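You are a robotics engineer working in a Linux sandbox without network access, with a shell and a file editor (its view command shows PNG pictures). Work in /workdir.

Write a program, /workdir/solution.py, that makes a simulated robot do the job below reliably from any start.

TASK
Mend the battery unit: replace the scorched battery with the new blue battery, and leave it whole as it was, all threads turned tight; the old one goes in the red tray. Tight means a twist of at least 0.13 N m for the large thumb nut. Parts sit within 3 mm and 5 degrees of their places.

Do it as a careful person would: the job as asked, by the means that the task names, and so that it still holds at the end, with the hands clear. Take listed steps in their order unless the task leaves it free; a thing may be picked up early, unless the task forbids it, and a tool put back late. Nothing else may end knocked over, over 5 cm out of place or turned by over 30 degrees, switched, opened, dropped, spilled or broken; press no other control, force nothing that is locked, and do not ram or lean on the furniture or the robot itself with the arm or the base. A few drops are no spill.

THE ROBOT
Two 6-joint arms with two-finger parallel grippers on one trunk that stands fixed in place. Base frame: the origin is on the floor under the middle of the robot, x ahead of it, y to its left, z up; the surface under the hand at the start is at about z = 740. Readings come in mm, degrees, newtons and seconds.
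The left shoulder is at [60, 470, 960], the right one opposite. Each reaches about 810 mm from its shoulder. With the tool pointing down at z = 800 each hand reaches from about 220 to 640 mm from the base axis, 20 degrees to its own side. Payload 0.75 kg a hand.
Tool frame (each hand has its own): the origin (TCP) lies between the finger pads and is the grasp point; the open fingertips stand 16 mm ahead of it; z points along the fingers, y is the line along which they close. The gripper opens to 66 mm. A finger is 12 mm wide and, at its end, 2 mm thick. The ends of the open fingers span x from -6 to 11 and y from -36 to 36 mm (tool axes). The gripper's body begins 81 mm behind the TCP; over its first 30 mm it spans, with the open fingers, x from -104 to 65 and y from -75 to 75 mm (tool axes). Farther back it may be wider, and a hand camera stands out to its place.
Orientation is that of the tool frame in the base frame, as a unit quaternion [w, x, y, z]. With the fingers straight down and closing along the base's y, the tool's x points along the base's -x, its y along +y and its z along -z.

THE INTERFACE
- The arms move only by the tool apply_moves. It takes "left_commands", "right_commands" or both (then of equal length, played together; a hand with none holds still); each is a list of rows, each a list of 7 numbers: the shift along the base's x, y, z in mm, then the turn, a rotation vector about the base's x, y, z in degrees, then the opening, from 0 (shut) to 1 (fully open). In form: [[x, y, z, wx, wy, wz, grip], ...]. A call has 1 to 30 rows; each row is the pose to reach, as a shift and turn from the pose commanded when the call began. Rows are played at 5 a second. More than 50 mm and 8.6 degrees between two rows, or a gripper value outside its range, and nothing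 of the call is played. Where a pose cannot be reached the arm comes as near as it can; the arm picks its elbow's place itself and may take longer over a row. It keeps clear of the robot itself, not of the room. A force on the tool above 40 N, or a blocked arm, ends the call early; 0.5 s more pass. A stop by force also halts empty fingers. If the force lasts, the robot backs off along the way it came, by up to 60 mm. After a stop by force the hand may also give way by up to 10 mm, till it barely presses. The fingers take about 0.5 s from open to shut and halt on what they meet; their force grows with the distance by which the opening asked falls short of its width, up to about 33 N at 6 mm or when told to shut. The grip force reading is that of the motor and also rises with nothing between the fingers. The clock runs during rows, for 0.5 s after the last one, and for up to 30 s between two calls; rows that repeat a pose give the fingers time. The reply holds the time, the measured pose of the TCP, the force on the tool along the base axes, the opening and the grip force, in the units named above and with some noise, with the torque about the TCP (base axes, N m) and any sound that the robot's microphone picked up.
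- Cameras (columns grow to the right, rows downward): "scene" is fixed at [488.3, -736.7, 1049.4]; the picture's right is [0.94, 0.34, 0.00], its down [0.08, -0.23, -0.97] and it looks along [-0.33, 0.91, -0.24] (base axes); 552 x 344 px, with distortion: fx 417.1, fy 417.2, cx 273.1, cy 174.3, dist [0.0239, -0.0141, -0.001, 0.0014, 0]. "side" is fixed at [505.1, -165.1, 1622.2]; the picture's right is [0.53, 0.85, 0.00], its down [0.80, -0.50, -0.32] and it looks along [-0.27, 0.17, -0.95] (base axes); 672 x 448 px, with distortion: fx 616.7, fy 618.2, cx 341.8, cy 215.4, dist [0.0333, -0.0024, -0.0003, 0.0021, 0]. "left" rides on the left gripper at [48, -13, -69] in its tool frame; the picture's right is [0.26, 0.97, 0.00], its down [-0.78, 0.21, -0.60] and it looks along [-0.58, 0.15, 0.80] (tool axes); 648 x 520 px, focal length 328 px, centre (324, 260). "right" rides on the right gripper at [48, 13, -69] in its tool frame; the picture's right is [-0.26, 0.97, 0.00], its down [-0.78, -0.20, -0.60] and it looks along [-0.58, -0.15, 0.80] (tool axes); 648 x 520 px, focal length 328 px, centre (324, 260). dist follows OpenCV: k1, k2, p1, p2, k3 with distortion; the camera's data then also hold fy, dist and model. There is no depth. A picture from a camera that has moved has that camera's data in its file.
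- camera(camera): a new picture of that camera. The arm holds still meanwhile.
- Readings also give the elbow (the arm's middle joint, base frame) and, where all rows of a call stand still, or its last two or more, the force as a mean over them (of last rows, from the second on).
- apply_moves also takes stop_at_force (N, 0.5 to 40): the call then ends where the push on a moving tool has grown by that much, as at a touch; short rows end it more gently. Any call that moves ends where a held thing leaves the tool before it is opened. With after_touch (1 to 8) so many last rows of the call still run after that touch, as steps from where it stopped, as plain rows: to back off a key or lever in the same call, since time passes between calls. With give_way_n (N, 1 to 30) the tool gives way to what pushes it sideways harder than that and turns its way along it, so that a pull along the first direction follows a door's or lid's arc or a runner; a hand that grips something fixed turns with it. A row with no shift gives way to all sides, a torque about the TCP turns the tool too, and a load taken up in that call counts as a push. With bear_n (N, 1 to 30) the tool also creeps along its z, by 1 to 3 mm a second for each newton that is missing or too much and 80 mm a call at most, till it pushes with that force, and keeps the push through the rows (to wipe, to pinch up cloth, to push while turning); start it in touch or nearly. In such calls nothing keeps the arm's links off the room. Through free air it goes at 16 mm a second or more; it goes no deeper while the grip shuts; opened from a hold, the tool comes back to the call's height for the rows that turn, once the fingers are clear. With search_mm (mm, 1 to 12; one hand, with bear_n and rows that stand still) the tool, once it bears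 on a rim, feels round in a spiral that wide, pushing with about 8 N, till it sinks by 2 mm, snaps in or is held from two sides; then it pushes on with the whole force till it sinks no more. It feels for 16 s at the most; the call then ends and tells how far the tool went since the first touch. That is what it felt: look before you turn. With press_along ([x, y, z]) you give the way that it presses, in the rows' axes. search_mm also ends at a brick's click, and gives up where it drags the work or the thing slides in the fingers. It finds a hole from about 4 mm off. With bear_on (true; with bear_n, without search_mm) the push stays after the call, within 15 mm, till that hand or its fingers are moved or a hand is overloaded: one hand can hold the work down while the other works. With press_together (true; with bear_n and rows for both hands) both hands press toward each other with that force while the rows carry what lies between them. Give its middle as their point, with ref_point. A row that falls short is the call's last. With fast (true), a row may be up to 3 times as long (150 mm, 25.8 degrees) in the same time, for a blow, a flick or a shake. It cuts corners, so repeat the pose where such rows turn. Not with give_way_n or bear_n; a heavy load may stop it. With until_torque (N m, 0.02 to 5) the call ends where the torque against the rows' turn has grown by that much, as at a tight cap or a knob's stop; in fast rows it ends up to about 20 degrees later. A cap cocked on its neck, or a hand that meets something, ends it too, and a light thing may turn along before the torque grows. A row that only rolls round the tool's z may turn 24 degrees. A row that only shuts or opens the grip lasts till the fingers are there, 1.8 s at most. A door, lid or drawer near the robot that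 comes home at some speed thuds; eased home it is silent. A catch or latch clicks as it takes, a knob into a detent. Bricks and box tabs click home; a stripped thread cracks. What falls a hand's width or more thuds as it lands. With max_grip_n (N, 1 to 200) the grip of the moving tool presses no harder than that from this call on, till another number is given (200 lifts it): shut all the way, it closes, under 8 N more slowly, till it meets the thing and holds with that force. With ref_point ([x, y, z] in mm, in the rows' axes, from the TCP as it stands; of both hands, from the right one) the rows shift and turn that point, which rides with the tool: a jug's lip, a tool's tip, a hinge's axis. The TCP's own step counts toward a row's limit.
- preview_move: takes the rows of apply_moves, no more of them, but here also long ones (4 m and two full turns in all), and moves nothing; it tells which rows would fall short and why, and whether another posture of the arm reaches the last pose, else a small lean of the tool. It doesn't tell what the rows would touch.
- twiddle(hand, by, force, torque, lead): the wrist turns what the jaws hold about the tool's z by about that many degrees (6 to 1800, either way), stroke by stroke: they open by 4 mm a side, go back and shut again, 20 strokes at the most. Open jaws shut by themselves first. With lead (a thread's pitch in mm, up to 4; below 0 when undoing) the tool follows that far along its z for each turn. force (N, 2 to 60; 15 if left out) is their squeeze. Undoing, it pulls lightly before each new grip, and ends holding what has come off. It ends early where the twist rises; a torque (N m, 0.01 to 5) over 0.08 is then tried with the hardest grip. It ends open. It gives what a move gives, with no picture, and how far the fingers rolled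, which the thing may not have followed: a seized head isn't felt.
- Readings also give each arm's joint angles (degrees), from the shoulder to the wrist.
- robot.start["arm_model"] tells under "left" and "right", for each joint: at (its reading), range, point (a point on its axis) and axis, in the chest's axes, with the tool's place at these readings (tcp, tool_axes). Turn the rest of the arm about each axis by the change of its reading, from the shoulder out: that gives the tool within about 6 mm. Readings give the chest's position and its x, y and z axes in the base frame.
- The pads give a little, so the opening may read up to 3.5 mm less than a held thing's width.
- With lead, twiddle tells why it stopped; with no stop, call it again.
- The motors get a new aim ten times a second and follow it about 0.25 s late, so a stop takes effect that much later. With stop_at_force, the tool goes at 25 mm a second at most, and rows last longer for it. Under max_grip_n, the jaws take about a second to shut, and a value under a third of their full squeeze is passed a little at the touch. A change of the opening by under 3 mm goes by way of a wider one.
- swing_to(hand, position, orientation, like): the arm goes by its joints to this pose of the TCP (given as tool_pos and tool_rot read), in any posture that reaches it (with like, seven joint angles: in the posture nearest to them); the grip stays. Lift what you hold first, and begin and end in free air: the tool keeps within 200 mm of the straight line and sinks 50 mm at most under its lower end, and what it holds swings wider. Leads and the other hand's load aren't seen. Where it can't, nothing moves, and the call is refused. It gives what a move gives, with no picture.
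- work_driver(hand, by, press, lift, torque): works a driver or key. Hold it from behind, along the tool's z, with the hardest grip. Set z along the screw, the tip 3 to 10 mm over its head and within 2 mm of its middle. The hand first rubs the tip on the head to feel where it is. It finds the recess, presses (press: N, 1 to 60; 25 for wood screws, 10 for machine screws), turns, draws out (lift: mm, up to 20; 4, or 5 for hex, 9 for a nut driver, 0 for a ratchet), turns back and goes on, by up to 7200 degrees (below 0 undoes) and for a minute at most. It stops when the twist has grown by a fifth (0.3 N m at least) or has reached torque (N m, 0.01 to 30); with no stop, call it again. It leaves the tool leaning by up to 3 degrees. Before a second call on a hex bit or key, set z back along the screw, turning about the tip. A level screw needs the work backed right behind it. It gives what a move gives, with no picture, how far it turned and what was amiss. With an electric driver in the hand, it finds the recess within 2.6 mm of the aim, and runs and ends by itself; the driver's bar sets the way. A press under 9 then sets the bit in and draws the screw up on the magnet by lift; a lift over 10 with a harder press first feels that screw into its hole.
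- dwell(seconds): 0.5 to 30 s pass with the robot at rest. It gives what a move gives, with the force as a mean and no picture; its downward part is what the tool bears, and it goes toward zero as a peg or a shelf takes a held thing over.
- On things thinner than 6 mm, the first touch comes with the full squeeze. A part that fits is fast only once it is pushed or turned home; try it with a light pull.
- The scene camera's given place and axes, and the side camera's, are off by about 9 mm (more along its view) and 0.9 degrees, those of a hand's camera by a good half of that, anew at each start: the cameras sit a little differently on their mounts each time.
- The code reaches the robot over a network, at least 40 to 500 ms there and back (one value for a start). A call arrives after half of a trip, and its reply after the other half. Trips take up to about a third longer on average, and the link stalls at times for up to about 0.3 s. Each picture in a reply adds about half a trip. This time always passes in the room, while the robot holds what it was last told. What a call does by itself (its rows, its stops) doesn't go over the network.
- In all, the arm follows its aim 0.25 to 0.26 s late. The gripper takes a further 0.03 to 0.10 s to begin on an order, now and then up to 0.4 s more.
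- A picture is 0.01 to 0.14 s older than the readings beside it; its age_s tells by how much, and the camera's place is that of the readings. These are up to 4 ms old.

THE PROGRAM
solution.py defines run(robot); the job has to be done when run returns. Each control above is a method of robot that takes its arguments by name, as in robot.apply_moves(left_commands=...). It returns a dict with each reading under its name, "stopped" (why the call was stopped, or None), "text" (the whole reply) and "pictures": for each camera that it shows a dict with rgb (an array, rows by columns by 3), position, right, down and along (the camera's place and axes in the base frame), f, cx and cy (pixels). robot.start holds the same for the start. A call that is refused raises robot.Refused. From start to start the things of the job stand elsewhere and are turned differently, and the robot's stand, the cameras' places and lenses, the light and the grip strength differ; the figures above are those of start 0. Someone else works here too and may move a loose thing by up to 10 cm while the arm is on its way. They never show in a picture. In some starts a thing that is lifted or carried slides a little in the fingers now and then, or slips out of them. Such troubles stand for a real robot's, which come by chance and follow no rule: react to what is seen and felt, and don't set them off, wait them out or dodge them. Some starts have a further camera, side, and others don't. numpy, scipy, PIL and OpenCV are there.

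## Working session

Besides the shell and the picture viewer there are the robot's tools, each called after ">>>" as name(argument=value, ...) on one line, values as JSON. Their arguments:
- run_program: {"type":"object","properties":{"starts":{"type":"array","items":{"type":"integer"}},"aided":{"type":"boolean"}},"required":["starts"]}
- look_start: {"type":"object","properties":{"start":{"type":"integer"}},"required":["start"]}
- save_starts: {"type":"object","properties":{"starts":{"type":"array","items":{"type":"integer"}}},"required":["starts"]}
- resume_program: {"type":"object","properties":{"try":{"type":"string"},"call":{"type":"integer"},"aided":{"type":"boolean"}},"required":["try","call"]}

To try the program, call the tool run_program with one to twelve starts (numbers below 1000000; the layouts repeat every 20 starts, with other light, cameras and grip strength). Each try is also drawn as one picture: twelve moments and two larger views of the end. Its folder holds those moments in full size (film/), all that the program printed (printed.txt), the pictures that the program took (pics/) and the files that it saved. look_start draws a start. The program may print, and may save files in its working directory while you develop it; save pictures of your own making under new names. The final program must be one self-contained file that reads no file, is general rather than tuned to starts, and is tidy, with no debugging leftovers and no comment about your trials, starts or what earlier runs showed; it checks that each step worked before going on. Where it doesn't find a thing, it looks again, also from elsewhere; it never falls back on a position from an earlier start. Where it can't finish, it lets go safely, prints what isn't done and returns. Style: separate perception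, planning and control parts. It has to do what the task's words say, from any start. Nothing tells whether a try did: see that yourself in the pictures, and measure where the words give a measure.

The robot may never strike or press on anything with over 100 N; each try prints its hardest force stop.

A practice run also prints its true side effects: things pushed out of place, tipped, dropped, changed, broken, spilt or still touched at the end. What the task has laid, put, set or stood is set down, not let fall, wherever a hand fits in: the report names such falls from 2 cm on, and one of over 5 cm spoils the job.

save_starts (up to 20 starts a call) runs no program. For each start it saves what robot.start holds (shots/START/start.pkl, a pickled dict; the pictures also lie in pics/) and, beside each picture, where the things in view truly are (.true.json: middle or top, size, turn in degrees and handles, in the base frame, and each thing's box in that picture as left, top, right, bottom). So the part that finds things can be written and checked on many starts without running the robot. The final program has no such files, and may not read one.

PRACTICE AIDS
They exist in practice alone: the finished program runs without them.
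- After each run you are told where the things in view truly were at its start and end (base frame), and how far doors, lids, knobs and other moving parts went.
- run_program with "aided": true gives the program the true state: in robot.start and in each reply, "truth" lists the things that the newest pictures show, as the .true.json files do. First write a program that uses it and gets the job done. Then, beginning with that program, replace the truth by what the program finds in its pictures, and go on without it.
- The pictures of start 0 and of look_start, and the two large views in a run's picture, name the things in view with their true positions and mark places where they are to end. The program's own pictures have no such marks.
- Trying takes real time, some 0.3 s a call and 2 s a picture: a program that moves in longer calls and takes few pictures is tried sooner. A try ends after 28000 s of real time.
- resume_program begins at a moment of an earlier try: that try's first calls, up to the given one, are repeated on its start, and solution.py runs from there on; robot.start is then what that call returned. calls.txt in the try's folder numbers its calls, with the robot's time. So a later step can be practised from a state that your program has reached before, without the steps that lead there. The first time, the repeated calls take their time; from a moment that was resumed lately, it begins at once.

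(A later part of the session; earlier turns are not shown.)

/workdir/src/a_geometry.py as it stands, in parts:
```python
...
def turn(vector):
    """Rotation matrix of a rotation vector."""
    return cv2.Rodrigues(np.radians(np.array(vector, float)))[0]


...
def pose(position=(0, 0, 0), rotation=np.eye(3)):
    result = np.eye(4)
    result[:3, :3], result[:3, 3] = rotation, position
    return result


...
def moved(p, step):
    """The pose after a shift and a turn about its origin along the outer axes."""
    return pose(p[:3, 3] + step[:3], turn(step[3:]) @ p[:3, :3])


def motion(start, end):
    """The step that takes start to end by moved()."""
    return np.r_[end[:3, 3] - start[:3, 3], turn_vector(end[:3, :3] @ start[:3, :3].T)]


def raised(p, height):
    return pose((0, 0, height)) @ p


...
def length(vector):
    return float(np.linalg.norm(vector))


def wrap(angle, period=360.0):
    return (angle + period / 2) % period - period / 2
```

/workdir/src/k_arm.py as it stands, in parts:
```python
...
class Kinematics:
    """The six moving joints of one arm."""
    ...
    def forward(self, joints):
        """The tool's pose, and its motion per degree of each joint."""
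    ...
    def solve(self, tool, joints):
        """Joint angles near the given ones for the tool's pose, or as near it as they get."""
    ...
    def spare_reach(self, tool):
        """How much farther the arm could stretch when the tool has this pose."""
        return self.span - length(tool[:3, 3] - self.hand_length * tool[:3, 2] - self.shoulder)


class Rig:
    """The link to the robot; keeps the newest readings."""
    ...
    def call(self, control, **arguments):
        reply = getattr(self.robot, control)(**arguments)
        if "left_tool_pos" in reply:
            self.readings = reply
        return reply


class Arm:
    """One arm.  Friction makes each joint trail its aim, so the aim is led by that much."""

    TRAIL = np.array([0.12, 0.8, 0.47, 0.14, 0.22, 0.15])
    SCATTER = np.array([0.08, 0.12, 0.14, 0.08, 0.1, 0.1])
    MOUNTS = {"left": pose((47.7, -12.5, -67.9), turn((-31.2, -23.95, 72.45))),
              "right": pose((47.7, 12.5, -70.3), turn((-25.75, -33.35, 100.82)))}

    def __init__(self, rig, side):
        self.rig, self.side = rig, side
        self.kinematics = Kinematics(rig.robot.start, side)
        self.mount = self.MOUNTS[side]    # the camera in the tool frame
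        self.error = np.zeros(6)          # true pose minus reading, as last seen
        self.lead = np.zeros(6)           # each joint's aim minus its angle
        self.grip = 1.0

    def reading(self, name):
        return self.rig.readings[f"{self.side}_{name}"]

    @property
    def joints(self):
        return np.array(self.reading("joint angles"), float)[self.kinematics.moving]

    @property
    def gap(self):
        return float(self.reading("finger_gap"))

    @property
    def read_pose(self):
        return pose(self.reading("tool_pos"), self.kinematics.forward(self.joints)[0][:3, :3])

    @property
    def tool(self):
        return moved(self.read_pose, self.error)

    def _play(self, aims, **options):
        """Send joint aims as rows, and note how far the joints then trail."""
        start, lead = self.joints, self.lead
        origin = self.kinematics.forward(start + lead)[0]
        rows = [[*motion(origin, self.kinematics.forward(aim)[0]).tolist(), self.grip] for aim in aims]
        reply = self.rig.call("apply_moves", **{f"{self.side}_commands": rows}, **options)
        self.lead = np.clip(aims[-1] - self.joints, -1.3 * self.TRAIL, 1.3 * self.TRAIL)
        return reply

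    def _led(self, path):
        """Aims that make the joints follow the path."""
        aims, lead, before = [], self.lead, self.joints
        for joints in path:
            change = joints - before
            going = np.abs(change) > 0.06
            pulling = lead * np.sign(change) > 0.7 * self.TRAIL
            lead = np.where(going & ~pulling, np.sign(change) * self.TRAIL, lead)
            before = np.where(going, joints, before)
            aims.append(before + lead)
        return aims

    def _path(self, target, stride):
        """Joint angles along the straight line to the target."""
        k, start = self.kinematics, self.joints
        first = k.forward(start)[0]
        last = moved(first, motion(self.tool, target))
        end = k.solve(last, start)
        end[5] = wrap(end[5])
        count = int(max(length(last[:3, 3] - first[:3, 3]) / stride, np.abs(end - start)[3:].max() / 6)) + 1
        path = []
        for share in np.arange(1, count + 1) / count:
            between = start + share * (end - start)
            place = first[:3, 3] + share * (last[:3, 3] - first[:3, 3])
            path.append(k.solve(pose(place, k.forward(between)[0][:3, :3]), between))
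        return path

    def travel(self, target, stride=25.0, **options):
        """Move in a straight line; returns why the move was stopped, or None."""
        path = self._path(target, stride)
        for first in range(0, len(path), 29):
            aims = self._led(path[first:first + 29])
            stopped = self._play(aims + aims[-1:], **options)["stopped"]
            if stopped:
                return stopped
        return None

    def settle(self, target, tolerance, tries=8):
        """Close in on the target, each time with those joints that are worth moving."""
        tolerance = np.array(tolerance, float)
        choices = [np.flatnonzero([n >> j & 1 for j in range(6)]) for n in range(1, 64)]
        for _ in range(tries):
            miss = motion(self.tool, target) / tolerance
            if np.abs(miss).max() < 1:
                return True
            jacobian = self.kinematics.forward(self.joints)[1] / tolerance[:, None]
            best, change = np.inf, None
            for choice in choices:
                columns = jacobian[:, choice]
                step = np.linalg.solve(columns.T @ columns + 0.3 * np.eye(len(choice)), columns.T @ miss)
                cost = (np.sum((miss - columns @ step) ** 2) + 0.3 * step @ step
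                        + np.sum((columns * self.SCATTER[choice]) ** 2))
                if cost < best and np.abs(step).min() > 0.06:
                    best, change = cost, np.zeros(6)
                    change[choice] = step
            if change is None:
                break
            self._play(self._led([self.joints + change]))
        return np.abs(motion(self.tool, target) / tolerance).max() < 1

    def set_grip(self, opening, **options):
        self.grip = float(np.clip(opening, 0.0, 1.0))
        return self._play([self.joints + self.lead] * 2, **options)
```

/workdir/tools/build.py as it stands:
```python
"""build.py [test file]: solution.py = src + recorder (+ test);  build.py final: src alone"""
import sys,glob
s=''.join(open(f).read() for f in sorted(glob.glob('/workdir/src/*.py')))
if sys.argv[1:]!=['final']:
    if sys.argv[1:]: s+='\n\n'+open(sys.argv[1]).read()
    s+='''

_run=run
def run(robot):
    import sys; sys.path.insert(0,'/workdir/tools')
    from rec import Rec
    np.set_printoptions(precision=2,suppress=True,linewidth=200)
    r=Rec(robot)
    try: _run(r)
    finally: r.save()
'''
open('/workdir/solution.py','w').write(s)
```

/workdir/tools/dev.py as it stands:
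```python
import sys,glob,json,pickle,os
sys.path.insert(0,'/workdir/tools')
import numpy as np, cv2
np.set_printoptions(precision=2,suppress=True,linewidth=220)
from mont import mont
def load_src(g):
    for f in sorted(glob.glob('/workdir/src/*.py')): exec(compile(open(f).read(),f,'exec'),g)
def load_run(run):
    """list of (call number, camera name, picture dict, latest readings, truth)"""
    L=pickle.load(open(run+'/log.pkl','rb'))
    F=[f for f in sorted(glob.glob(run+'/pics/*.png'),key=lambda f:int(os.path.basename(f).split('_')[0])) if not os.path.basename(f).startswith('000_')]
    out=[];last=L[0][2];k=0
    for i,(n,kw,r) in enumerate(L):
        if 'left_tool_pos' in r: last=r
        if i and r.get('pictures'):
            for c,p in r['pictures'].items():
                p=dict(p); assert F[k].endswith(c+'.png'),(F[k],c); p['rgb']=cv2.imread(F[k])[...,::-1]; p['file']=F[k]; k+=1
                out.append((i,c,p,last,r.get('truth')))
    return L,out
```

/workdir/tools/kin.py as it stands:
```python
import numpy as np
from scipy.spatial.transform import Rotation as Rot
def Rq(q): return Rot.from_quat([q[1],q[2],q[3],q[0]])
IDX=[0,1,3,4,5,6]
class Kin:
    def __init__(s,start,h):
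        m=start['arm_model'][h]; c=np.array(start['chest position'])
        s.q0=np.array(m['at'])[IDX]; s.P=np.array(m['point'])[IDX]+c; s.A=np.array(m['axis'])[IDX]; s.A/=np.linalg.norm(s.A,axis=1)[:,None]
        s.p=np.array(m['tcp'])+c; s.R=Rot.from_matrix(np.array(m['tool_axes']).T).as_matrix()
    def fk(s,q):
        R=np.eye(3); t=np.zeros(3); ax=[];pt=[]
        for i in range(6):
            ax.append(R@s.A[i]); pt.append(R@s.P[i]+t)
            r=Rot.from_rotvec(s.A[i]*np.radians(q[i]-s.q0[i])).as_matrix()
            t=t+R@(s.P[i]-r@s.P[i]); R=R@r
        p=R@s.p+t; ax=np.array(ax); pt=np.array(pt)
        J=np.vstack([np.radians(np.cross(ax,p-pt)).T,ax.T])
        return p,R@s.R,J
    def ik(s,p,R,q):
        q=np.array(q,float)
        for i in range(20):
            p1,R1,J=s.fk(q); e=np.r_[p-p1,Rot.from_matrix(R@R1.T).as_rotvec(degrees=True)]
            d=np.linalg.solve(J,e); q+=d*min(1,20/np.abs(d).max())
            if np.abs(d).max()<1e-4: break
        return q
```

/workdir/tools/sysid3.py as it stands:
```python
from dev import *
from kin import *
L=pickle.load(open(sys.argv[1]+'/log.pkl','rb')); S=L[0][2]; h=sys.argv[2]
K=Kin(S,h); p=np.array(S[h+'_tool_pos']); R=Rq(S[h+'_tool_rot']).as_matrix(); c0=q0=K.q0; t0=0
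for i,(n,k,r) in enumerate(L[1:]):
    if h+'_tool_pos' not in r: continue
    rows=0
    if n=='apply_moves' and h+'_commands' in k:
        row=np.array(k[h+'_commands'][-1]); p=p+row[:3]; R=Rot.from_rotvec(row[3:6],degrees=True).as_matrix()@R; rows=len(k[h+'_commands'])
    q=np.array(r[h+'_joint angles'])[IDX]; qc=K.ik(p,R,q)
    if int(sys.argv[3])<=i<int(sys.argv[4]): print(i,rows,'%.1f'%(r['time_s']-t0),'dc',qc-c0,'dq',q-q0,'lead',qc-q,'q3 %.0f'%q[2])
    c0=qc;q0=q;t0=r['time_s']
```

```bash
cd /workdir; python3 - <<'E'
s=open('src/k_arm.py').read()
i=s.index('class Arm:')
s=s[:i]+'''class Arm:
    """One arm.  Friction makes each joint trail its aim, so the aim is led by that much."""

    TRAIL = np.array([0.12, 0.8, 0.47, 0.14, 0.22, 0.15])
    SCATTER = np.array([0.08, 0.12, 0.14, 0.08, 0.1, 0.1])
    MOUNTS = {"left": pose((47.7, -12.5, -67.9), turn((-31.2, -23.95, 72.45))),
              "right": pose((47.7, 12.5, -70.3), turn((-25.75, -33.35, 100.82)))}

    def __init__(self, rig, side):
        self.rig, self.side = rig, side
        self.kinematics = Kinematics(rig.robot.start, side)
        self.mount = self.MOUNTS[side]    # the camera in the tool frame
        self.error = np.zeros(6)          # true pose minus reading, as last seen
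        self.aim = self.joints            # the joint angles last commanded
        self.grip = 1.0

    def reading(self, name):
        return self.rig.readings[f"{self.side}_{name}"]

    @property
    def joints(self):
        return np.array(self.reading("joint angles"), float)[self.kinematics.moving]

    @property
    def gap(self):
        return float(self.reading("finger_gap"))

    @property
    def read_pose(self):
        return pose(self.reading("tool_pos"), self.kinematics.forward(self.joints)[0][:3, :3])

    @property
    def tool(self):
        return moved(self.read_pose, self.error)

    def _play(self, aims, **options):
        """Send joint aims as rows; returns why the call was stopped, or None."""
        origin = self.kinematics.forward(self.aim)[0]
        rows = [[*motion(origin, self.kinematics.forward(aim)[0]).tolist(), self.grip] for aim in aims]
        reply = self.rig.call("apply_moves", **{f"{self.side}_commands": rows}, **options)
        self.aim = aims[-1]
        self._resync(1.0 if reply["stopped"] or "bear_n" in options else 3.0)
        return reply["stopped"]

    def _resync(self, slack):
        """Where the robot has changed the aim by itself, it lies near the joints' angles."""
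        self.aim = self.joints + np.clip(self.aim - self.joints, -slack * self.TRAIL, slack * self.TRAIL)

    def _led(self, path):
        """Aims that make the joints follow the path."""
        before = self.joints
        aims, lead = [], np.clip(self.aim - before, -0.6 * self.TRAIL, 0.6 * self.TRAIL)
        for joints in path:
            change = joints - before
            going = np.abs(change) > 0.06
            lead = np.where(going, np.sign(change) * self.TRAIL, lead)
            before = np.where(going, joints, before)
            aims.append(before + lead)
        return aims

    def _path(self, target, stride):
        """Joint angles along the straight line to the target, slowing down at the end."""
        k, start = self.kinematics, self.joints
        first = k.forward(start)[0]
        last = moved(first, motion(self.tool, target))
        end = k.solve(last, start)
        end[5] = wrap(end[5])
        count = int(max(length(last[:3, 3] - first[:3, 3]) / stride, np.abs(end - start)[3:].max() / 6)) + 1
        path = []
        for share in np.r_[np.arange(1, count), count - np.array([0.5, 0.2, 0.05, 0])] / count:
            between = start + share * (end - start)
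            place = first[:3, 3] + share * (last[:3, 3] - first[:3, 3])
            path.append(k.solve(pose(place, k.forward(between)[0][:3, :3]), between))
        return path

    def travel(self, target, stride=25.0, **options):
        """Move in a straight line; returns why the move was stopped, or None."""
        aims = self._led(self._path(target, stride))
        aims += aims[-1:] * 2
        for first in range(0, len(aims), 30):
            stopped = self._play(aims[first:first + 30], **options)
            if stopped:
                return stopped
        return None

    def _trim(self, miss, tolerance):
        """The change of those joints that are worth moving for this miss."""
        jacobian = self.kinematics.forward(self.joints)[1] / tolerance[:, None]
        miss, best, change = miss / tolerance, np.inf, np.zeros(6)
        for bits in range(1, 64):
            choice = np.flatnonzero([bits >> j & 1 for j in range(6)])
            columns = jacobian[:, choice]
            step = np.linalg.solve(columns.T @ columns + 0.5 * np.eye(len(choice)), columns.T @ miss)
            cost = (np.sum((miss - columns @ step) ** 2) + 0.5 * step @ step
                    + np.sum((columns * self.SCATTER[choice]) ** 2))
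            if cost < best:
                best, change = cost, np.zeros(6)
                change[choice] = step
        return change

    def settle(self, target, tolerance, tries=10):
        """Close in on the target from one side, in steps that fall a little short."""
        tolerance = np.array(tolerance, float)
        for _ in range(tries):
            miss = motion(self.tool, target)
            if np.abs(miss / tolerance).max() < 1:
                return True
            change = self._trim(miss, tolerance)
            way, lead = np.sign(change), self.aim - self.joints
            pulling = way * np.maximum(lead * way, 0.7 * self.TRAIL) + 0.7 * change
            resting = np.clip(lead, -0.6 * self.TRAIL, 0.6 * self.TRAIL)
            self._play([self.joints + np.where(way != 0, pulling, resting)] * 2)
        return np.abs(motion(self.tool, target) / tolerance).max() < 1

    def rest(self):
        """Take the pull off the joints, so that they do not creep on."""
        self._play([self.joints + np.clip(self.aim - self.joints, -0.3 * self.TRAIL, 0.3 * self.TRAIL)])

    def set_grip(self, opening, **options):
        self.grip = float(np.clip(opening, 0.0, 1.0))
        return self._play([self.aim] * 2, **options)
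'''
open('src/k_arm.py','w').write(s)
E
cat > tests/t1.py <<'E'
DOWN=np.diag([-1.,1,-1])
def run(robot):
    rig=Rig(robot); A={h:Arm(rig,h) for h in ('left','right')}
    T={t['name']:t for t in robot.start['truth'] if 'centre' in t}
    c=np.array(T['large thumb nut']['centre'])+(0,0,50)
    h=max(A,key=lambda h:A[h].kinematics.spare_reach(pose(c,DOWN))); a=A[h]; o=A['left' if h=='right' else 'right']
    o.travel(pose((330,330*(1 if h=='right' else -1),1000),DOWN))
    rng=np.random.default_rng(1)
    for i in range(8):
        t=pose(c+rng.normal(size=3)*(4,4,4)+(-4,0,0),turn((0,0,rng.choice([0,0,60])))@DOWN)
        a.travel(raised(t,40)); a.travel(t,8); s=f'{h} {a.kinematics.spare_reach(t):.0f} travel {motion(t,a.tool)}'
        for k in range(10):
            n=len(robot.log); ok=a.settle(t,(.5,.5,1.2,.6,.6,.4),1)
            if ok: break
            s+=' '+str(np.round(motion(t,a.tool)[:3],1))
        print(s,'=>',k+1,ok,motion(t,a.tool))
        a.rest(); m=motion(t,a.tool); rig.call('dwell',seconds=3); print('      rest',m,motion(t,a.tool))
        a.travel(raised(t,-12),3); print('      down',motion(raised(t,-12),a.tool))
E
python3 tools/build.py tests/t1.py
```

```text
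(no output)
```

>>> run_program(starts=[4,5], aided=true)

```text
start 4: the program ran to its end; ended at 161 s after 104 calls; force stops 0; side effects: none; picture: runs/007_start4/film.png
truly, at the start (base frame, mm): blue battery middle [465.0, -6.0, 763.0], turned -90.0 degrees; blue battery middle [481.0, 212.0, 749.0], turned -57.0 degrees; yellow clamp bar middle [465.0, -40.0, 778.0], turned -90.0 degrees; large thumb nut middle [465.0, -40.0, 789.0], turned -90.0 degrees; scorched battery middle [465.0, -74.0, 763.0], turned -90.0 degrees; red tray top [470.0, -200.0, 744.0], turned -102.0 degrees; red tray middle [470.0, -200.0, 753.0], turned -102.0 degrees; battery unit case middle [465.0, -40.0, 765.0], turned -90.0 degrees; red plug middle [501.0, -410.0, 746.0], turned -90.0 degrees; red lead middle [415.0, -460.0, 743.0]; parts bin middle [690.0, -100.0, 802.0], turned -90.0 degrees; pencil middle [685.0, -245.0, 744.0], turned 8.0 degrees; insulating tape middle [595.0, 40.0, 749.0], turned -90.0 degrees; red plug middle [501.0, -510.0, 746.0], turned -90.0 degrees; steel parts dish middle [670.0, 150.0, 761.0], turned -90.0 degrees
truly, at the end (base frame, mm): blue battery middle [465.0, -6.0, 763.0], turned -90.0 degrees; blue battery middle [481.0, 212.0, 749.0], turned -57.0 degrees; yellow clamp bar middle [465.0, -40.0, 778.0], turned -90.0 degrees; large thumb nut middle [465.0, -40.0, 789.0], turned -90.0 degrees; scorched battery middle [465.0, -74.0, 763.0], turned -90.0 degrees; red tray top [470.0, -200.0, 744.0], turned -102.0 degrees; battery unit case middle [465.0, -40.0, 765.0], turned -90.0 degrees; red tray middle [470.0, -200.0, 753.0], turned -102.0 degrees; insulating tape middle [595.0, 40.0, 749.0],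 turned -90.0 degrees; parts bin middle [690.0, -100.0, 802.0], turned -90.0 degrees; steel parts dish middle [670.0, 150.0, 761.0], turned -90.0 degrees; used adapter board middle [745.0, -85.0, 748.0], turned -104.0 degrees; small screw middle [681.0, 140.0, 756.0], turned 23.0 degrees; small screw middle [661.0, 171.0, 756.0], turned -24.0 degrees; pencil middle [685.0, -245.0, 744.0], turned 8.0 degrees; used adapter board middle [778.0, -120.0, 748.0], turned -82.0 degrees
truly, parts that move: cell tester's contact clip turns from 0 (shut) to 100 (open) degrees: -0 at the start, -0 to -0 on the way, -0 at the end; tester's TEST key slides from 0 (shut) to 2 (open) mm: -0 at the start, -0 to -0 on the way, -0 at the end
.14] [-0.7 -1.1 -8.3] [-0.5 -0.8 -3.8] [-0.5 -0.5 -2.5] [0.3 0.6 2.5] [-1.6 -0.7 -7.9] [ -2.   -1.9 -13.4] [ -1.6  -1.2 -11.2] [-0.5 -0.4 -4.2] [-0.8 -0.5 -3.8] [-0.7 -0.4 -2.7] => 10 False [-0.72 -0.39 -2.65  0.3   0.27  0.02]
      rest [-1.22 -1.19 -3.65  0.15  0.55  0.01] [-1.22 -1.19 -3.95  0.23  0.48  0.01]
      down [ -0.72  -1.39 -10.45  -0.35   0.74   0.02]
right 10 travel [ -1.72  -3.46 -12.98  -0.99   0.94   0.05] [-1.  -0.2 -4. ] [-1.  -0.2 -3.7] [-0.   0.6  1.1] [-0.2 -0.6  1.9] [-0.7 -1.3 -6.7] [-1.6 -2.1 -9.7] [ 0.4 -0.1 -3.9] [ 0.1 -0.5 -3.1] => 9 True [ 0.08 -0.36 -0.38  0.23  0.34 -0.07]
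      rest [-1.22 -0.36 -2.28  0.22  0.62 -0.09] [-1.32 -0.56 -2.78  0.22  0.62 -0.09]
      down [ -2.62  -4.06 -14.98  -0.78   1.02   0.22]
right 13 travel [ -1.69  -3.45 -10.15  -0.92   1.02   0.04] [-0.7  0.  -3.9] [-0.7 -0.4 -3.6] [-0.6 -0.1  0.9] => 4 True [-0.49 -0.25 -0.55  0.45  0.27  0.  ]
      rest [-0.99 -0.65 -3.45  0.23  0.48 -0.  ] [-1.09 -1.15 -4.15  0.16  0.55 -0.  ]
      down [ -1.79  -3.85 -11.65  -0.84   0.95   0.03]
right 12 travel [-0.77 -3.6  -9.86 -1.59  0.6   0.08] [ 0.8  0.9 -2.8] [ 0.3  0.7 -0.1] [-0.3 -0.4 -4. ] [0.7 0.5 0.7] => 5 True [ 0.03 -0.1  -1.16 -0.29 -0.06  0.06]
      rest [-0.67 -0.7  -4.46 -0.51  0.15  0.06] [-0.87 -0.8  -4.86 -0.51  0.15  0.06]
      down [ -2.97  -2.2  -13.86  -0.82   0.84   0.03]
right 16 travel [ -2.87  -3.07 -16.53  -1.17   0.76  -0.03] [ -2.8  -3.5 -16. ] [ 0.3 -0.3 -5.9] [ 0.1 -0.2 -4.1] [-1.  -1.5 -2.9] => 5 True [ 0.23 -0.07  0.37 -0.06 -0.4  -0.02]
      rest [ 0.23 -0.97 -0.73 -0.2  -0.4  -0.01] [-0.07 -1.17 -1.73 -0.35 -0.27 -0.01]
      down [ -2.47  -1.87 -11.73  -0.96   0.84   0.05]
right 9 travel [ -3.8   -3.68 -26.23  -1.54   2.25   0.01] [-0.8 -1.5 -5.8] [0.9 0.8 1.6] [-1.3 -0.6 -3.4] [1.  1.7 2.7] [-1.4 -1.  -4.7] [0.9 0.9 0.8] [ 0.1  1.4 -0.7] [-0.2 -0.2 -2.7] [1.7 2.  0.5] [0.8 0.9 2.2] => 10 False [ 0.8   0.92  2.17  0.07  0.76 -0.05]
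      rest [ 1.9   1.82  1.87  0.22  0.62 -0.05] [ 2.    1.92  1.87  0.22  0.62 -0.05]
      down [  0.5   -2.48 -13.13  -0.64   0.73  -0.16]
right 18 travel [ 0.96 -1.2  -5.81 -0.13  0.4  -0.18] [-0.7 -0.2 -5.4] [-0.8 -0.4 -2.2] [1.4 1.3 2. ] [-0.9 -0.8 -2.5] [-0.7  0.7 -0.4] [-0.2  0.4 -0.4] [ 1.3 -1.  -0.4] [ 1.1  0.8 -2.9] [-0.2 -0.1 -0.8] [ 0.3  0.7 -0.9] => 10 False [ 0.26  0.7  -0.91  0.42  0.84  0.05]
      rest [ 0.26  0.6  -1.01  0.42  0.84  0.05] [ 0.56  0.6  -1.21  0.56  0.84  0.04]
      down [ 1.36 -0.8  -1.51  0.09  0.19  0.02]

start 5: the program ran to its end; ended at 192 s after 104 calls; force stops 0; side effects: none; picture: runs/007_start5/film.png
truly, at the start (base frame, mm): blue battery middle [315.0, 44.0, 763.0], turned -90.0 degrees; blue battery middle [306.0, 151.0, 749.0], turned 166.0 degrees; yellow clamp bar middle [315.0, 10.0, 778.0], turned -90.0 degrees; large thumb nut middle [315.0, 10.0, 789.0], turned -90.0 degrees; scorched battery middle [315.0, -24.0, 763.0], turned -90.0 degrees; red tray top [301.0, -187.0, 744.0], turned -92.0 degrees; red tray middle [301.0, -187.0, 753.0], turned -92.0 degrees; small screw middle [499.0, 179.0, 756.0], turned 70.0 degrees; insulating tape middle [445.0, 90.0, 749.0], turned -90.0 degrees; small screw middle [511.0, 222.0, 756.0], turned -24.0 degrees; steel parts dish middle [520.0, 200.0, 761.0], turned -90.0 degrees; battery unit case middle [315.0, 10.0, 765.0], turned -90.0 degrees; small screw middle [531.0, 190.0, 756.0], turned 23.0 degrees; tester's TEST key middle [474.0, 357.0, 764.0], slid to -0.0 (shut 0.0, open 2.0); cell tester's contact clip middle [465.0, 383.0, 770.0], turned to -0.0 degrees (shut 0.0, open 100.0); parts bin middle [540.0, -50.0, 802.0],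 turned -90.0 degrees
truly, at the end (base frame, mm): blue battery middle [315.0, 44.0, 763.0], turned -90.0 degrees; blue battery middle [306.0, 151.0, 749.0], turned 166.0 degrees; yellow clamp bar middle [315.0, 10.0, 778.0], turned -90.0 degrees; large thumb nut middle [315.0, 10.0, 789.0], turned -90.0 degrees; scorched battery middle [315.0, -24.0, 763.0], turned -90.0 degrees; red tray top [301.0, -187.0, 744.0], turned -92.0 degrees; battery unit case middle [315.0, 10.0, 765.0], turned -90.0 degrees; insulating tape middle [445.0, 90.0, 749.0], turned -90.0 degrees; red tray middle [301.0, -187.0, 753.0], turned -92.0 degrees; parts bin middle [540.0, -50.0, 802.0], turned -90.0 degrees; red plug middle [351.0, -360.0, 746.0], turned -90.0 degrees; small screw middle [499.0, 179.0, 756.0], turned 70.0 degrees; red lead middle [265.0, -410.0, 743.0]; red plug middle [351.0, -460.0, 746.0], turned -90.0 degrees; steel parts dish middle [520.0, 200.0, 761.0], turned -90.0 degrees; small screw middle [531.0, 190.0, 756.0], turned 23.0 degrees
truly, parts that move: tester's TEST key slides from 0 (shut) to 2 (open) mm: -0 at the start, -0 to -0 on the way, -0 at the end; cell tester's contact clip turns from 0 (shut) to 100 (open) degrees: -0 at the start, -0 to -0 on the way, -0 at the end
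1.5 -4.1] [-0.9  0.2 -0.8] [ 0.4  0.6 -1.6] [ 0.2  0.4 -1.5] [ 0.2  0.5 -1.3] [ 0.2  0.5 -1.2] => 9 True [ 0.28 -0.09 -0.85  0.13 -0.4  -0.  ]
      rest [ 0.58 -0.19 -0.95  0.13 -0.4  -0.  ] [ 0.48  0.11 -1.35  0.17 -0.48 -0.04]
      down [-1.32  2.61 -5.75  0.61  0.18  0.  ]
left 76 travel [-1.92  1.34 -6.88  0.78  0.28 -0.1 ] [-1.2  2.  -7.2] [-0.2  1.9 -6.3] => 3 True [-0.32  0.14 -0.48  0.22 -0.35  0.1 ]
      rest [-0.42  0.64 -0.38  0.35 -0.39  0.06] [-0.42  0.94 -0.78  0.35 -0.39  0.06]
      down [-1.52  2.04 -5.88  0.83  0.2  -0.04]
left 72 travel [-1.59  0.85 -5.45  1.05  0.42  0.01] [-0.8  1.2 -6. ] [-0.6  0.4 -5.2] [-1.   1.2 -4.9] [-0.6  0.4 -2.6] => 5 True [-0.09 -0.25  0.65  0.57 -0.17  0.01]
      rest [ 0.71 -0.85  1.45  0.48 -0.43 -0.06] [ 0.71 -1.05  1.45  0.39 -0.47 -0.06]
      down [-1.19  1.65 -6.65  0.87  0.11 -0.17]
left 79 travel [-0.27  1.   -7.66  0.46  1.17 -0.03] [-0.6  2.6 -7.5] [-0.3  1.8 -5.9] [-0.6  0.7 -2.7] [ 1.7 -2.5  3.2] [ 1.5 -1.6  3.8] [ 1.  -0.8  1.5] [-0.3  1.2 -5.3] [ 1.5  0.8 -3.6] [ 1.3 -0.9 -3.9] [ 0.3  0.6 -4.5] => 10 False [ 0.33  0.6  -4.46  0.73  0.89  0.02]
      rest [ 0.93  0.7  -3.96  0.6   0.93  0.05] [ 2.13 -0.7  -3.46  0.73  0.9   0.01]
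      down [ 1.93 -1.4  -0.26 -0.   -0.05  0.14]
left 76 travel [ 1.03  0.33 -6.03  0.61  0.28  0.24] [ 0.   1.  -4.9] [ 0.6 -0.5 -1.9] [ 0.3  0.2 -1.6] [ 0.8 -0.7  1. ] [-0.2 -0.5  1.3] [ 0.6 -1.2  3.2] [ 2.  -1.6  2.7] [ 0.   1.5 -5.4] [-0.7  0.6 -4.6] [ 0.1 -0.6 -2.1] => 10 False [ 0.13 -0.57 -2.13  0.38  0.91 -0.12]
      rest [ 0.93 -1.27 -2.13  0.16  0.9  -0.18] [ 1.23 -1.67 -2.33  0.07  0.85 -0.08]
      down [ 2.63 -0.87  0.77 -0.4  -0.16 -0.02]
left 80 travel [ 0.1  -3.08 -4.73  0.74 -0.07 -0.1 ] [-0.4  0.9 -8.4] [-0.1  0.8 -6. ] [-0.1 -1.3 -1.4] [-1.1 -2.8  1. ] [ 1.  -1.6  1.5] [ 1.1 -1.8  1.3] [ 0.7 -0.4 -3.4] [ 0.2 -0.3 -1.4] [ 0.3 -0.5 -1.1] [ 0.3 -0.2 -0.3] => 10 False [ 0.3  -0.18 -0.33  1.27  0.22 -0.09]
      rest [ 0.4   0.02 -1.53  1.45  0.32 -0.09] [ 0.6  -0.38 -1.73  1.36  0.27 -0.09]
      down [ 1.1  -3.18  2.37 -0.09 -0.2   0.  ]
left 79 travel [ -0.84   0.6  -11.41   0.79   0.48  -0.12] [ -1.    1.8 -10.1] [-1.   1.6 -9.2] [ 0.5 -0.3 -1.9] [ 0.4 -0.2  0.7] [ 0.8 -0.9  0.7] [ 0.6 -0.6  0.4] [ 0.7 -0.7  0.4] [-0.7 -0.4  0.5] [-0.4 -0.6  0.2] [ 1.2  0.1 -0.2] => 10 False [ 1.16  0.1  -0.21  1.54  0.13 -0.06]
      rest [ 1.36 -0.   -1.51  1.72  0.22 -0.06] [ 1.66 -0.5  -2.01  1.63  0.17 -0.06]
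      down [ 0.96 -3.2   0.69  0.04 -0.03 -0.16]
```

```bash
cd /workdir; python3 tools/sysid3.py runs/007_start5 left 28 80; python3 tools/sysid3.py runs/007_start4 right 28 62
```

```text
28 2 1.4 dc [ 0.18 -1.16 -0.04 -0.48 -0.1   0.45] dq [ 0.   0.   0.  -0.2  0.   0. ] lead [-0.31 -1.03  0.2   0.78 -0.97 -0.36] q3 69
29 2 1.3 dc [ 0.   -0.55  0.    0.02 -0.13  0.1 ] dq [ 0.   0.  -0.1 -0.4  0.   0.7] lead [-0.31 -1.58  0.3   1.2  -1.1  -0.96] q3 69
30 2 1.2 dc [-0.   -0.5  -0.1   0.18  0.3  -0.31] dq [ 0.  -0.7  0.2  0.3 -0.2 -0.4] lead [-0.31 -1.38  0.    1.08 -0.6  -0.87] q3 69
31 1 1.1 dc [ 0.04  1.19 -0.   -0.16  0.    0.23] dq [ 0.   0.   0.  -0.1  0.1  0. ] lead [-0.28 -0.19 -0.    1.02 -0.7  -0.63] q3 69
32 0 3.8 dc [0. 0. 0. 0. 0. 0.] dq [0. 0. 0. 0. 0. 0.] lead [-0.28 -0.19 -0.    1.02 -0.7  -0.63] q3 69
33 9 2.7 dc [-0.25  2.02  0.73  0.55 -1.69 -0.55] dq [ 0.   1.5  0.7  0.3 -1.5 -0.2] lead [-0.52  0.33  0.03  1.27 -0.89 -0.99] q3 70
34 8 2.5 dc [ 0.48 -4.36 -5.73 -0.05  8.09  0.72] dq [ 0.3 -2.4 -5.5  0.1  7.9  0.3] lead [-0.34 -1.63 -0.2   1.12 -0.7  -0.57] q3 65
35 10 3.0 dc [-0.17  4.36  3.72 -0.02 -6.01 -0.35] dq [ 0.   2.8  2.6  0.  -5.1  0. ] lead [-0.51 -0.07  0.92  1.1  -1.6  -0.93] q3 67
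36 2 1.2 dc [ 0.2  -0.87 -0.72 -0.52  0.52  0.26] dq [ 0.   0.   0.1 -0.3 -0.2  0.1] lead [-0.31 -0.95  0.1   0.88 -0.89 -0.76] q3 67
37 2 1.3 dc [ 0.   -0.47  0.    0.   -0.01  0.1 ] dq [ 0.  -0.1 -0.1  0.   0.   0. ] lead [-0.31 -1.31  0.2   0.88 -0.89 -0.66] q3 67
38 2 1.3 dc [-0.   -0.4   0.   -0.    0.19  0.  ] dq [0.  0.  0.  0.  0.2 0. ] lead [-0.31 -1.71  0.2   0.88 -0.91 -0.66] q3 67
39 2 1.3 dc [-0.   -0.38  0.    0.   -0.3  -0.01] dq [ 0.  -0.2  0.   0.   0.   0. ] lead [-0.31 -1.89  0.21  0.89 -1.21 -0.67] q3 67
40 2 1.3 dc [-0.   -0.22  0.   -0.    0.11  0.  ] dq [ 0.  -0.4  0.   0.   0.   0. ] lead [-0.31 -1.7   0.21  0.89 -1.1  -0.67] q3 67
41 1 1.1 dc [ 0.04  1.51 -0.15 -0.01  0.08  0.05] dq [ 0.   0.   0.  -0.2 -0.2  0. ] lead [-0.27 -0.19  0.06  1.08 -0.82 -0.62] q3 67
42 0 3.9 dc [ 0.  0. -0. -0. -0.  0.] dq [ 0.   0.  -0.1  0.   0.   0. ] lead [-0.27 -0.19  0.16  1.08 -0.82 -0.62] q3 67
43 10 2.8 dc [-0.26  1.75  1.57  0.59 -2.55 -0.52] dq [ 0.   1.4  1.4  0.3 -2.1 -0.2] lead [-0.53  0.16  0.33  1.37 -1.27 -0.93] q3 68
44 15 3.9 dc [  0.06  -5.82  -3.64   0.44   8.74 -59.94] dq [ -0.3  -4.5  -2.4   1.3   7.2 -60.2] lead [-0.17 -1.16 -0.91  0.51  0.26 -0.67] q3 66
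45 10 2.8 dc [ 0.07  4.31  3.83 -0.65 -6.27  0.1 ] dq [-0.1  2.5  3.7 -0.1 -6.3 -0.5] lead [-0.    0.66 -0.79 -0.03  0.29 -0.07] q3 70
46 2 1.3 dc [-0.29 -0.85 -0.7   0.34  0.96 -0.35] dq [ 0.   0.   0.  -0.2  0.4  0. ] lead [-0.29 -0.19 -1.49  0.5   0.85 -0.42] q3 70
47 2 1.3 dc [-0.   -0.57  0.    0.13 -0.23 -0.  ] dq [ 0.   0.  -0.2  0.   0.2  0. ] lead [-0.29 -0.76 -1.28  0.64  0.43 -0.42] q3 70
48 2 1.3 dc [-0.   -0.48 -0.2   0.11  0.37  0.  ] dq [ 0.  -0.1 -0.6  0.4  0.7 -0.2] lead [-0.29 -1.15 -0.88  0.34  0.1  -0.22] q3 69
49 2 1.3 dc [ 0.   -0.21 -0.61 -0.11 -0.08  0.14] dq [ 0.  -0.4 -0.4 -0.2 -0.3  0.3] lead [-0.29 -0.95 -1.1   0.43  0.32 -0.38] q3 69
50 2 1.2 dc [ 0.    1.44  0.4  -0.02  0.33 -0.03] dq [0.  0.  0.  0.  0.3 0. ] lead [-0.29  0.48 -0.7   0.41  0.34 -0.42] q3 69
51 2 1.3 dc [-0.   -0.01  0.57  0.15 -0.44 -0.  ] dq [ 0.   0.   0.3  0.  -0.3  0. ] lead [-0.29  0.47 -0.43  0.56  0.2  -0.42] q3 69
52 2 1.2 dc [ 0.    1.16 -1.08  0.06  0.89  0.01] dq [-0.2  0.9 -0.2  0.3  0.5 -0.2] lead [-0.09  0.73 -1.31  0.32  0.58 -0.21] q3 69
53 2 1.3 dc [ 0.25 -0.75 -0.2  -0.65  0.06  0.32] dq [ 0.   0.  -0.4 -0.3  0.3  0. ] lead [ 0.16 -0.02 -1.11 -0.03  0.35  0.11] q3 68
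54 2 1.3 dc [ 0.29 -0.7   0.78 -0.42 -0.77  0.35] dq [ 0.3  0.   0.1 -0.4 -0.5  0.4] lead [ 0.14 -0.73 -0.43 -0.05  0.08  0.06] q3 68
55 2 1.3 dc [-0.28 -0.74  0.83  0.65 -0.53 -0.32] dq [ 0.  -0.4  0.9  0.  -0.7  0. ] lead [-0.13 -1.07 -0.5   0.59  0.25 -0.26] q3 69
56 1 1.1 dc [-0.03  1.78 -1.15 -0.19  0.44 -0.04] dq [-0.1  0.  -0.1  0.1  0.  -0.1] lead [-0.07  0.72 -1.54  0.3   0.69 -0.2 ] q3 69
57 0 3.8 dc [-0.  0. -0.  0.  0. -0.] dq [ 0.   0.3 -0.6 -0.1  0.4  0. ] lead [-0.07  0.42 -0.94  0.4   0.29 -0.2 ] q3 69
58 8 2.4 dc [ 0.29 -0.63  2.14 -0.62 -2.9   0.44] dq [ 0.2  0.   1.7 -0.5 -2.8  0.5] lead [ 0.03 -0.21 -0.5   0.29  0.19 -0.26] q3 70
59 8 2.5 dc [ 0.28 -3.19 -5.54 -0.01  8.21  0.31] dq [ 0.2 -2.3 -4.7  0.   7.7  0.1] lead [ 0.1  -1.1  -1.35  0.28  0.7  -0.05] q3 66
60 10 2.9 dc [ 0.02  4.24  4.    0.   -6.17  0.  ] dq [ 0.1  2.4  3.1  0.  -5.5  0.3] lead [ 0.02  0.74 -0.44  0.28  0.03 -0.35] q3 69
61 2 1.3 dc [-0.15 -0.79 -1.07  0.39  1.13 -0.33] dq [ 0.   0.  -0.2  0.2  0.6 -0.5] lead [-0.13 -0.05 -1.31  0.48  0.55 -0.18] q3 68
62 2 1.3 dc [ 0.   -0.36 -0.2   0.1   0.    0.09] dq [ 0.   0.  -0.5  0.   0.4  0.3] lead [-0.13 -0.42 -1.01  0.57  0.15 -0.39] q3 68
63 2 1.3 dc [ 0.   -0.15 -0.51  0.06  0.89 -0.15] dq [ 0.   0.  -0.1  0.   0.3  0. ] lead [-0.13 -0.56 -1.42  0.63  0.74 -0.54] q3 68
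64 2 1.4 dc [-0.   -0.12 -0.1   0.07  0.   -0.09] dq [ 0.   0.  -0.4  0.   0.4  0. ] lead [-0.13 -0.68 -1.13  0.7   0.34 -0.63] q3 68
65 2 1.3 dc [ 0.    1.19 -0.42  0.07  0.66 -0.08] dq [ 0.   0.  -0.1  0.2  0.2 -0.4] lead [-0.13  0.5  -1.44  0.57  0.81 -0.31] q3 67
66 2 1.2 dc [ 0.    0.   -0.1  -0.4  -0.    0.25] dq [ 0.   0.  -0.4  0.   0.4  0. ] lead [-0.13  0.51 -1.15  0.17  0.4  -0.06] q3 67
67 2 1.3 dc [-0.   -0.37  0.96  0.1  -1.    0.14] dq [-0.1  0.   0.1 -0.1 -0.4  0. ] lead [-0.03  0.14 -0.29  0.38 -0.2   0.08] q3 67
68 2 1.2 dc [-0.1  -0.33  0.98  0.28 -0.81 -0.34] dq [ 0.   0.   1.6  0.1 -1.5  0. ] lead [-0.13 -0.2  -0.9   0.56  0.49 -0.26] q3 69
69 2 1.3 dc [ 0.   -0.42 -0.49  0.14 -0.    0.  ] dq [ 0.   0.  -0.1  0.3  0.  -0.1] lead [-0.13 -0.61 -1.3   0.4   0.49 -0.16] q3 69
70 2 1.2 dc [-0.   -0.34 -0.1  -0.21 -0.01  0.1 ] dq [ 0.  -0.1 -0.4  0.   0.3  0. ] lead [-0.13 -0.86 -1.    0.19  0.18 -0.06] q3 68
71 1 1.1 dc [-0.03  1.59 -0.57  0.13  0.22 -0.24] dq [ 0.   0.   0.   0.1 -0.2 -0.1] lead [-0.17  0.73 -1.57  0.22  0.61 -0.2 ] q3 68
72 0 3.9 dc [-0.  0. -0. -0.  0. -0.] dq [-0.1  0.1 -0.1  0.  -0.1  0. ] lead [-0.07  0.63 -1.47  0.22  0.71 -0.2 ] q3 68
73 9 2.7 dc [ 0.28 -0.03  2.2  -0.74 -2.88  0.61] dq [ 0.1  0.   1.7 -0.7 -2.6  0.4] lead [ 0.11  0.6  -0.97  0.19  0.42  0.01] q3 70
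74 15 3.9 dc [-0.58 -5.52 -2.87 -0.33  7.21 59.83] dq [-0.1 -3.3 -3.9 -1.2  8.6 60.2] lead [-0.37 -1.62  0.06  1.06 -0.97 -0.36] q3 66
75 10 2.9 dc [ 0.    4.15  4.01  0.84 -6.57 -0.4 ] dq [ 0.1  2.4  3.5  0.7 -6.3 -0.1] lead [-0.46  0.13  0.57  1.2  -1.24 -0.66] q3 69
76 2 1.2 dc [ 0.29 -0.71  0.64 -0.79  0.51  0.71] dq [ 0.   0.   0.7 -0.4  0.   0.6] lead [-0.18 -0.58  0.51  0.81 -0.73 -0.55] q3 70
77 2 1.3 dc [-0.   -0.65 -1.05  0.    0.45 -0.23] dq [ 0.1  0.  -0.5 -0.3  0.6 -0.3] lead [-0.28 -1.22 -0.04  1.12 -0.87 -0.48] q3 70
78 2 1.3 dc [ 0.1  -0.47 -0.49  0.1   0.51  0.2 ] dq [ 0.1  0.  -0.8  0.   0.8  0.1] lead [-0.28 -1.7   0.28  1.22 -1.17 -0.38] q3 69
79 2 1.2 dc [-0.27 -0.59  0.87  0.61 -0.78 -0.36] dq [ 0.  -0.6  0.6  0.5 -0.9  0. ] lead [-0.55 -1.68  0.55  1.33 -1.04 -0.74] q3 69
28 1 0.9 dc [-0.04  2.13 -0.11  0.12  0.06 -0.05] dq [ 0.  -0.1  0.6  0.1 -0.2  0. ] lead [ 0.17 -0.21  0.04 -0.73 -0.57  0.07] q3 33
29 0 3.6 dc [-0.  0. -0. -0.  0. -0.] dq [ 0.   0.  -0.1  0.   0.   0. ] lead [ 0.17 -0.21  0.14 -0.73 -0.57  0.07] q3 33
30 8 2.2 dc [ 0.19  1.87 -0.17 -0.5  -1.19  0.33] dq [ 0.   1.8  0.1 -0.2 -1.3  0. ] lead [ 0.36 -0.13 -0.13 -1.03 -0.45  0.4 ] q3 33
31 8 2.2 dc [ 0.1  -1.22 -8.18 -0.    9.72 -0.07] dq [ 0.1 -1.  -8.1 -0.2  9.5  0. ] lead [ 0.37 -0.35 -0.21 -0.83 -0.24  0.34] q3 25
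32 9 2.3 dc [ 0.04 -1.73  8.54  0.   -7.89  0.14] dq [ 0.  -0.1  7.8 -0.1 -7.5  0.1] lead [ 0.4  -1.98  0.53 -0.73 -0.63  0.38] q3 32
33 2 1.0 dc [-0.19 -0.9   0.03  0.42 -0.32 -0.26] dq [ 0.  -0.9  0.1  0.5 -0.4  0. ] lead [ 0.21 -1.97  0.45 -0.8  -0.55  0.12] q3 33
34 2 1.0 dc [ 0.   -0.27  0.01 -0.14 -0.    0.  ] dq [ 0.  -0.1  0.   0.   0.  -0.1] lead [ 0.21 -2.14  0.46 -0.94 -0.55  0.22] q3 33
35 2 1.0 dc [ 0.   -0.25  0.   -0.14 -0.    0.08] dq [ 0.  -0.5  0.2  0.  -0.2  0. ] lead [ 0.21 -1.89  0.26 -1.08 -0.35  0.31] q3 33
36 2 1.0 dc [-0.    1.21  0.11 -0.1   0.12  0.08] dq [ 0.  -0.1  0.  -0.2  0.4  0. ] lead [ 0.21 -0.58  0.37 -0.98 -0.63  0.39] q3 33
37 2 1.0 dc [-0.    1.09 -0.03  0.24 -0.32  0.08] dq [ 0.   0.6  0.4  0.  -0.6  0. ] lead [ 0.21 -0.1  -0.06 -0.74 -0.35  0.47] q3 33
38 2 0.9 dc [ 0.   -1.1   0.41 -0.   -0.14  0.08] dq [0.  0.3 0.1 0.  0.1 0.2] lead [ 0.21 -1.49  0.25 -0.74 -0.58  0.35] q3 33
39 2 1.0 dc [ 0.   -0.66  0.12 -0.   -0.29 -0.23] dq [ 0.  -0.1 -1.1  0.   0.4  0. ] lead [ 0.21 -2.06  1.47 -0.74 -1.27  0.13] q3 32
40 2 1.0 dc [ 0.   -0.27 -0.51  0.    0.99 -0.01] dq [ 0.  -0.1  0.2  0.   0.   0. ] lead [ 0.21 -2.23  0.76 -0.74 -0.28  0.12] q3 32
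41 2 1.0 dc [ 0.   -0.18  0.    0.24 -0.23  0.  ] dq [ 0.  -0.2 -0.2  0.1  0.4  0. ] lead [ 0.21 -2.21  0.96 -0.6  -0.91  0.12] q3 32
42 1 0.8 dc [-0.04  1.77 -0.17 -0.01  0.22 -0.05] dq [ 0.   0.1  0.2  0.2 -0.1  0. ] lead [ 0.17 -0.54  0.59 -0.81 -0.59  0.07] q3 32
43 0 3.6 dc [ 0.  0. -0.  0.  0.  0.] dq [ 0.   0.   0.1  0.  -0.1  0. ] lead [ 0.17 -0.54  0.49 -0.81 -0.49  0.07] q3 32
44 9 2.3 dc [ 0.22  1.7   1.26 -0.58 -1.83  0.2 ] dq [ 0.   1.1  2.4 -0.4 -2.5 -0.3] lead [ 0.4   0.06 -0.65 -0.99  0.18  0.57] q3 35
45 8 2.2 dc [-0.47 -4.01 -5.85 -0.01  7.87 -0.31] dq [-0.3 -1.7 -8.6 -0.1  9.4 -0.1] lead [ 0.23 -2.24  2.1  -0.9  -1.35  0.36] q3 26
46 10 2.6 dc [ 0.1   0.29  8.09  0.04 -7.87  0.05] dq [ 0.   0.   9.1  0.  -8.1  0. ] lead [ 0.33 -1.95  1.09 -0.86 -1.12  0.41] q3 35
47 2 1.0 dc [-0.12 -0.71 -0.22  0.51 -0.29 -0.2 ] dq [ 0.  -0.7  0.3  0.5 -0.8  0. ] lead [ 0.21 -1.96  0.57 -0.85 -0.61  0.21] q3 36
48 2 1.0 dc [ 0.   -0.27  0.01 -0.12  0.33 -0.  ] dq [ 0.  -0.1  0.1 -0.1  0.1  0. ] lead [ 0.21 -2.13  0.48 -0.87 -0.37  0.21] q3 36
49 2 1.0 dc [ 0.   -0.25  0.01 -0.07 -0.01  0.  ] dq [ 0.  -0.4 -0.2  0.   0.3  0. ] lead [ 0.21 -1.98  0.68 -0.94 -0.68  0.21] q3 36
50 2 1.0 dc [-0.    1.34 -0.03 -0.09 -0.07  0.  ] dq [ 0.   0.   0.3  0.  -0.4  0. ] lead [ 0.21 -0.64  0.36 -1.03 -0.35  0.21] q3 36
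51 1 0.8 dc [-0.04  0.24  0.07  0.33 -0.08 -0.05] dq [ 0.   0.1  0.5  0.  -0.3  0. ] lead [ 0.17 -0.5  -0.08 -0.7  -0.13  0.16] q3 36
52 0 3.6 dc [ 0. -0.  0.  0. -0.  0.] dq [0.  0.  0.1 0.  0.  0. ] lead [ 0.17 -0.5  -0.18 -0.7  -0.13  0.16] q3 36
53 8 2.1 dc [ 0.2   1.79  1.35 -0.59 -1.68  0.34] dq [ 0.   1.5  0.8 -0.4 -1.3  0. ] lead [ 0.37 -0.21  0.38 -0.89 -0.52  0.5 ] q3 37
54 16 3.8 dc [  0.6    1.27 -13.57   0.29  12.39  60.43] dq [  0.8   0.5 -11.4  -0.7  10.8  60.6] lead [ 0.17  0.56 -1.79  0.1   1.08  0.34] q3 26
55 9 2.4 dc [-0.05 -1.86  9.26  0.35 -8.39  0.06] dq [ 0.   0.2  7.2  0.  -7.   0.2] lead [ 0.12 -1.51  0.27  0.45 -0.31  0.2 ] q3 33
56 2 1.0 dc [ 0.   -0.68 -1.12  0.37 -0.21 -0.12] dq [ 0.  -0.8  0.2  0.5 -0.9  0. ] lead [ 0.12 -1.38 -1.05  0.32  0.38  0.08] q3 33
57 2 1.0 dc [ 0.   -0.19  0.01 -0.21  0.46 -0.  ] dq [ 0.  -0.3  0.1  0.   0.2  0. ] lead [ 0.12 -1.28 -1.14  0.11  0.64  0.08] q3 33
58 2 1.0 dc [-0.    1.68 -0.09  0.    0.18 -0.  ] dq [ 0.1  0.   0.7 -0.1 -0.5  0.1] lead [ 0.02  0.4  -1.93  0.21  1.32 -0.02] q3 34
59 2 1.0 dc [ 0.   -0.34  0.46 -0.1  -0.54 -0.  ] dq [ 0.  -0.1 -0.7  0.   0.5  0. ] lead [ 0.02  0.16 -0.77  0.11  0.28 -0.02] q3 33
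60 2 1.0 dc [-0.    0.23 -0.15  0.    0.69  0.  ] dq [ 0.   0.1  0.2  0.  -0.1  0. ] lead [ 0.02  0.29 -1.12  0.11  1.07 -0.02] q3 34
61 1 0.8 dc [-0.    0.35 -0.02 -0.04 -0.34 -0.  ] dq [ 0.   0.   0.6  0.  -0.3  0. ] lead [ 0.02  0.64 -1.73  0.07  1.03 -0.02] q3 34
```

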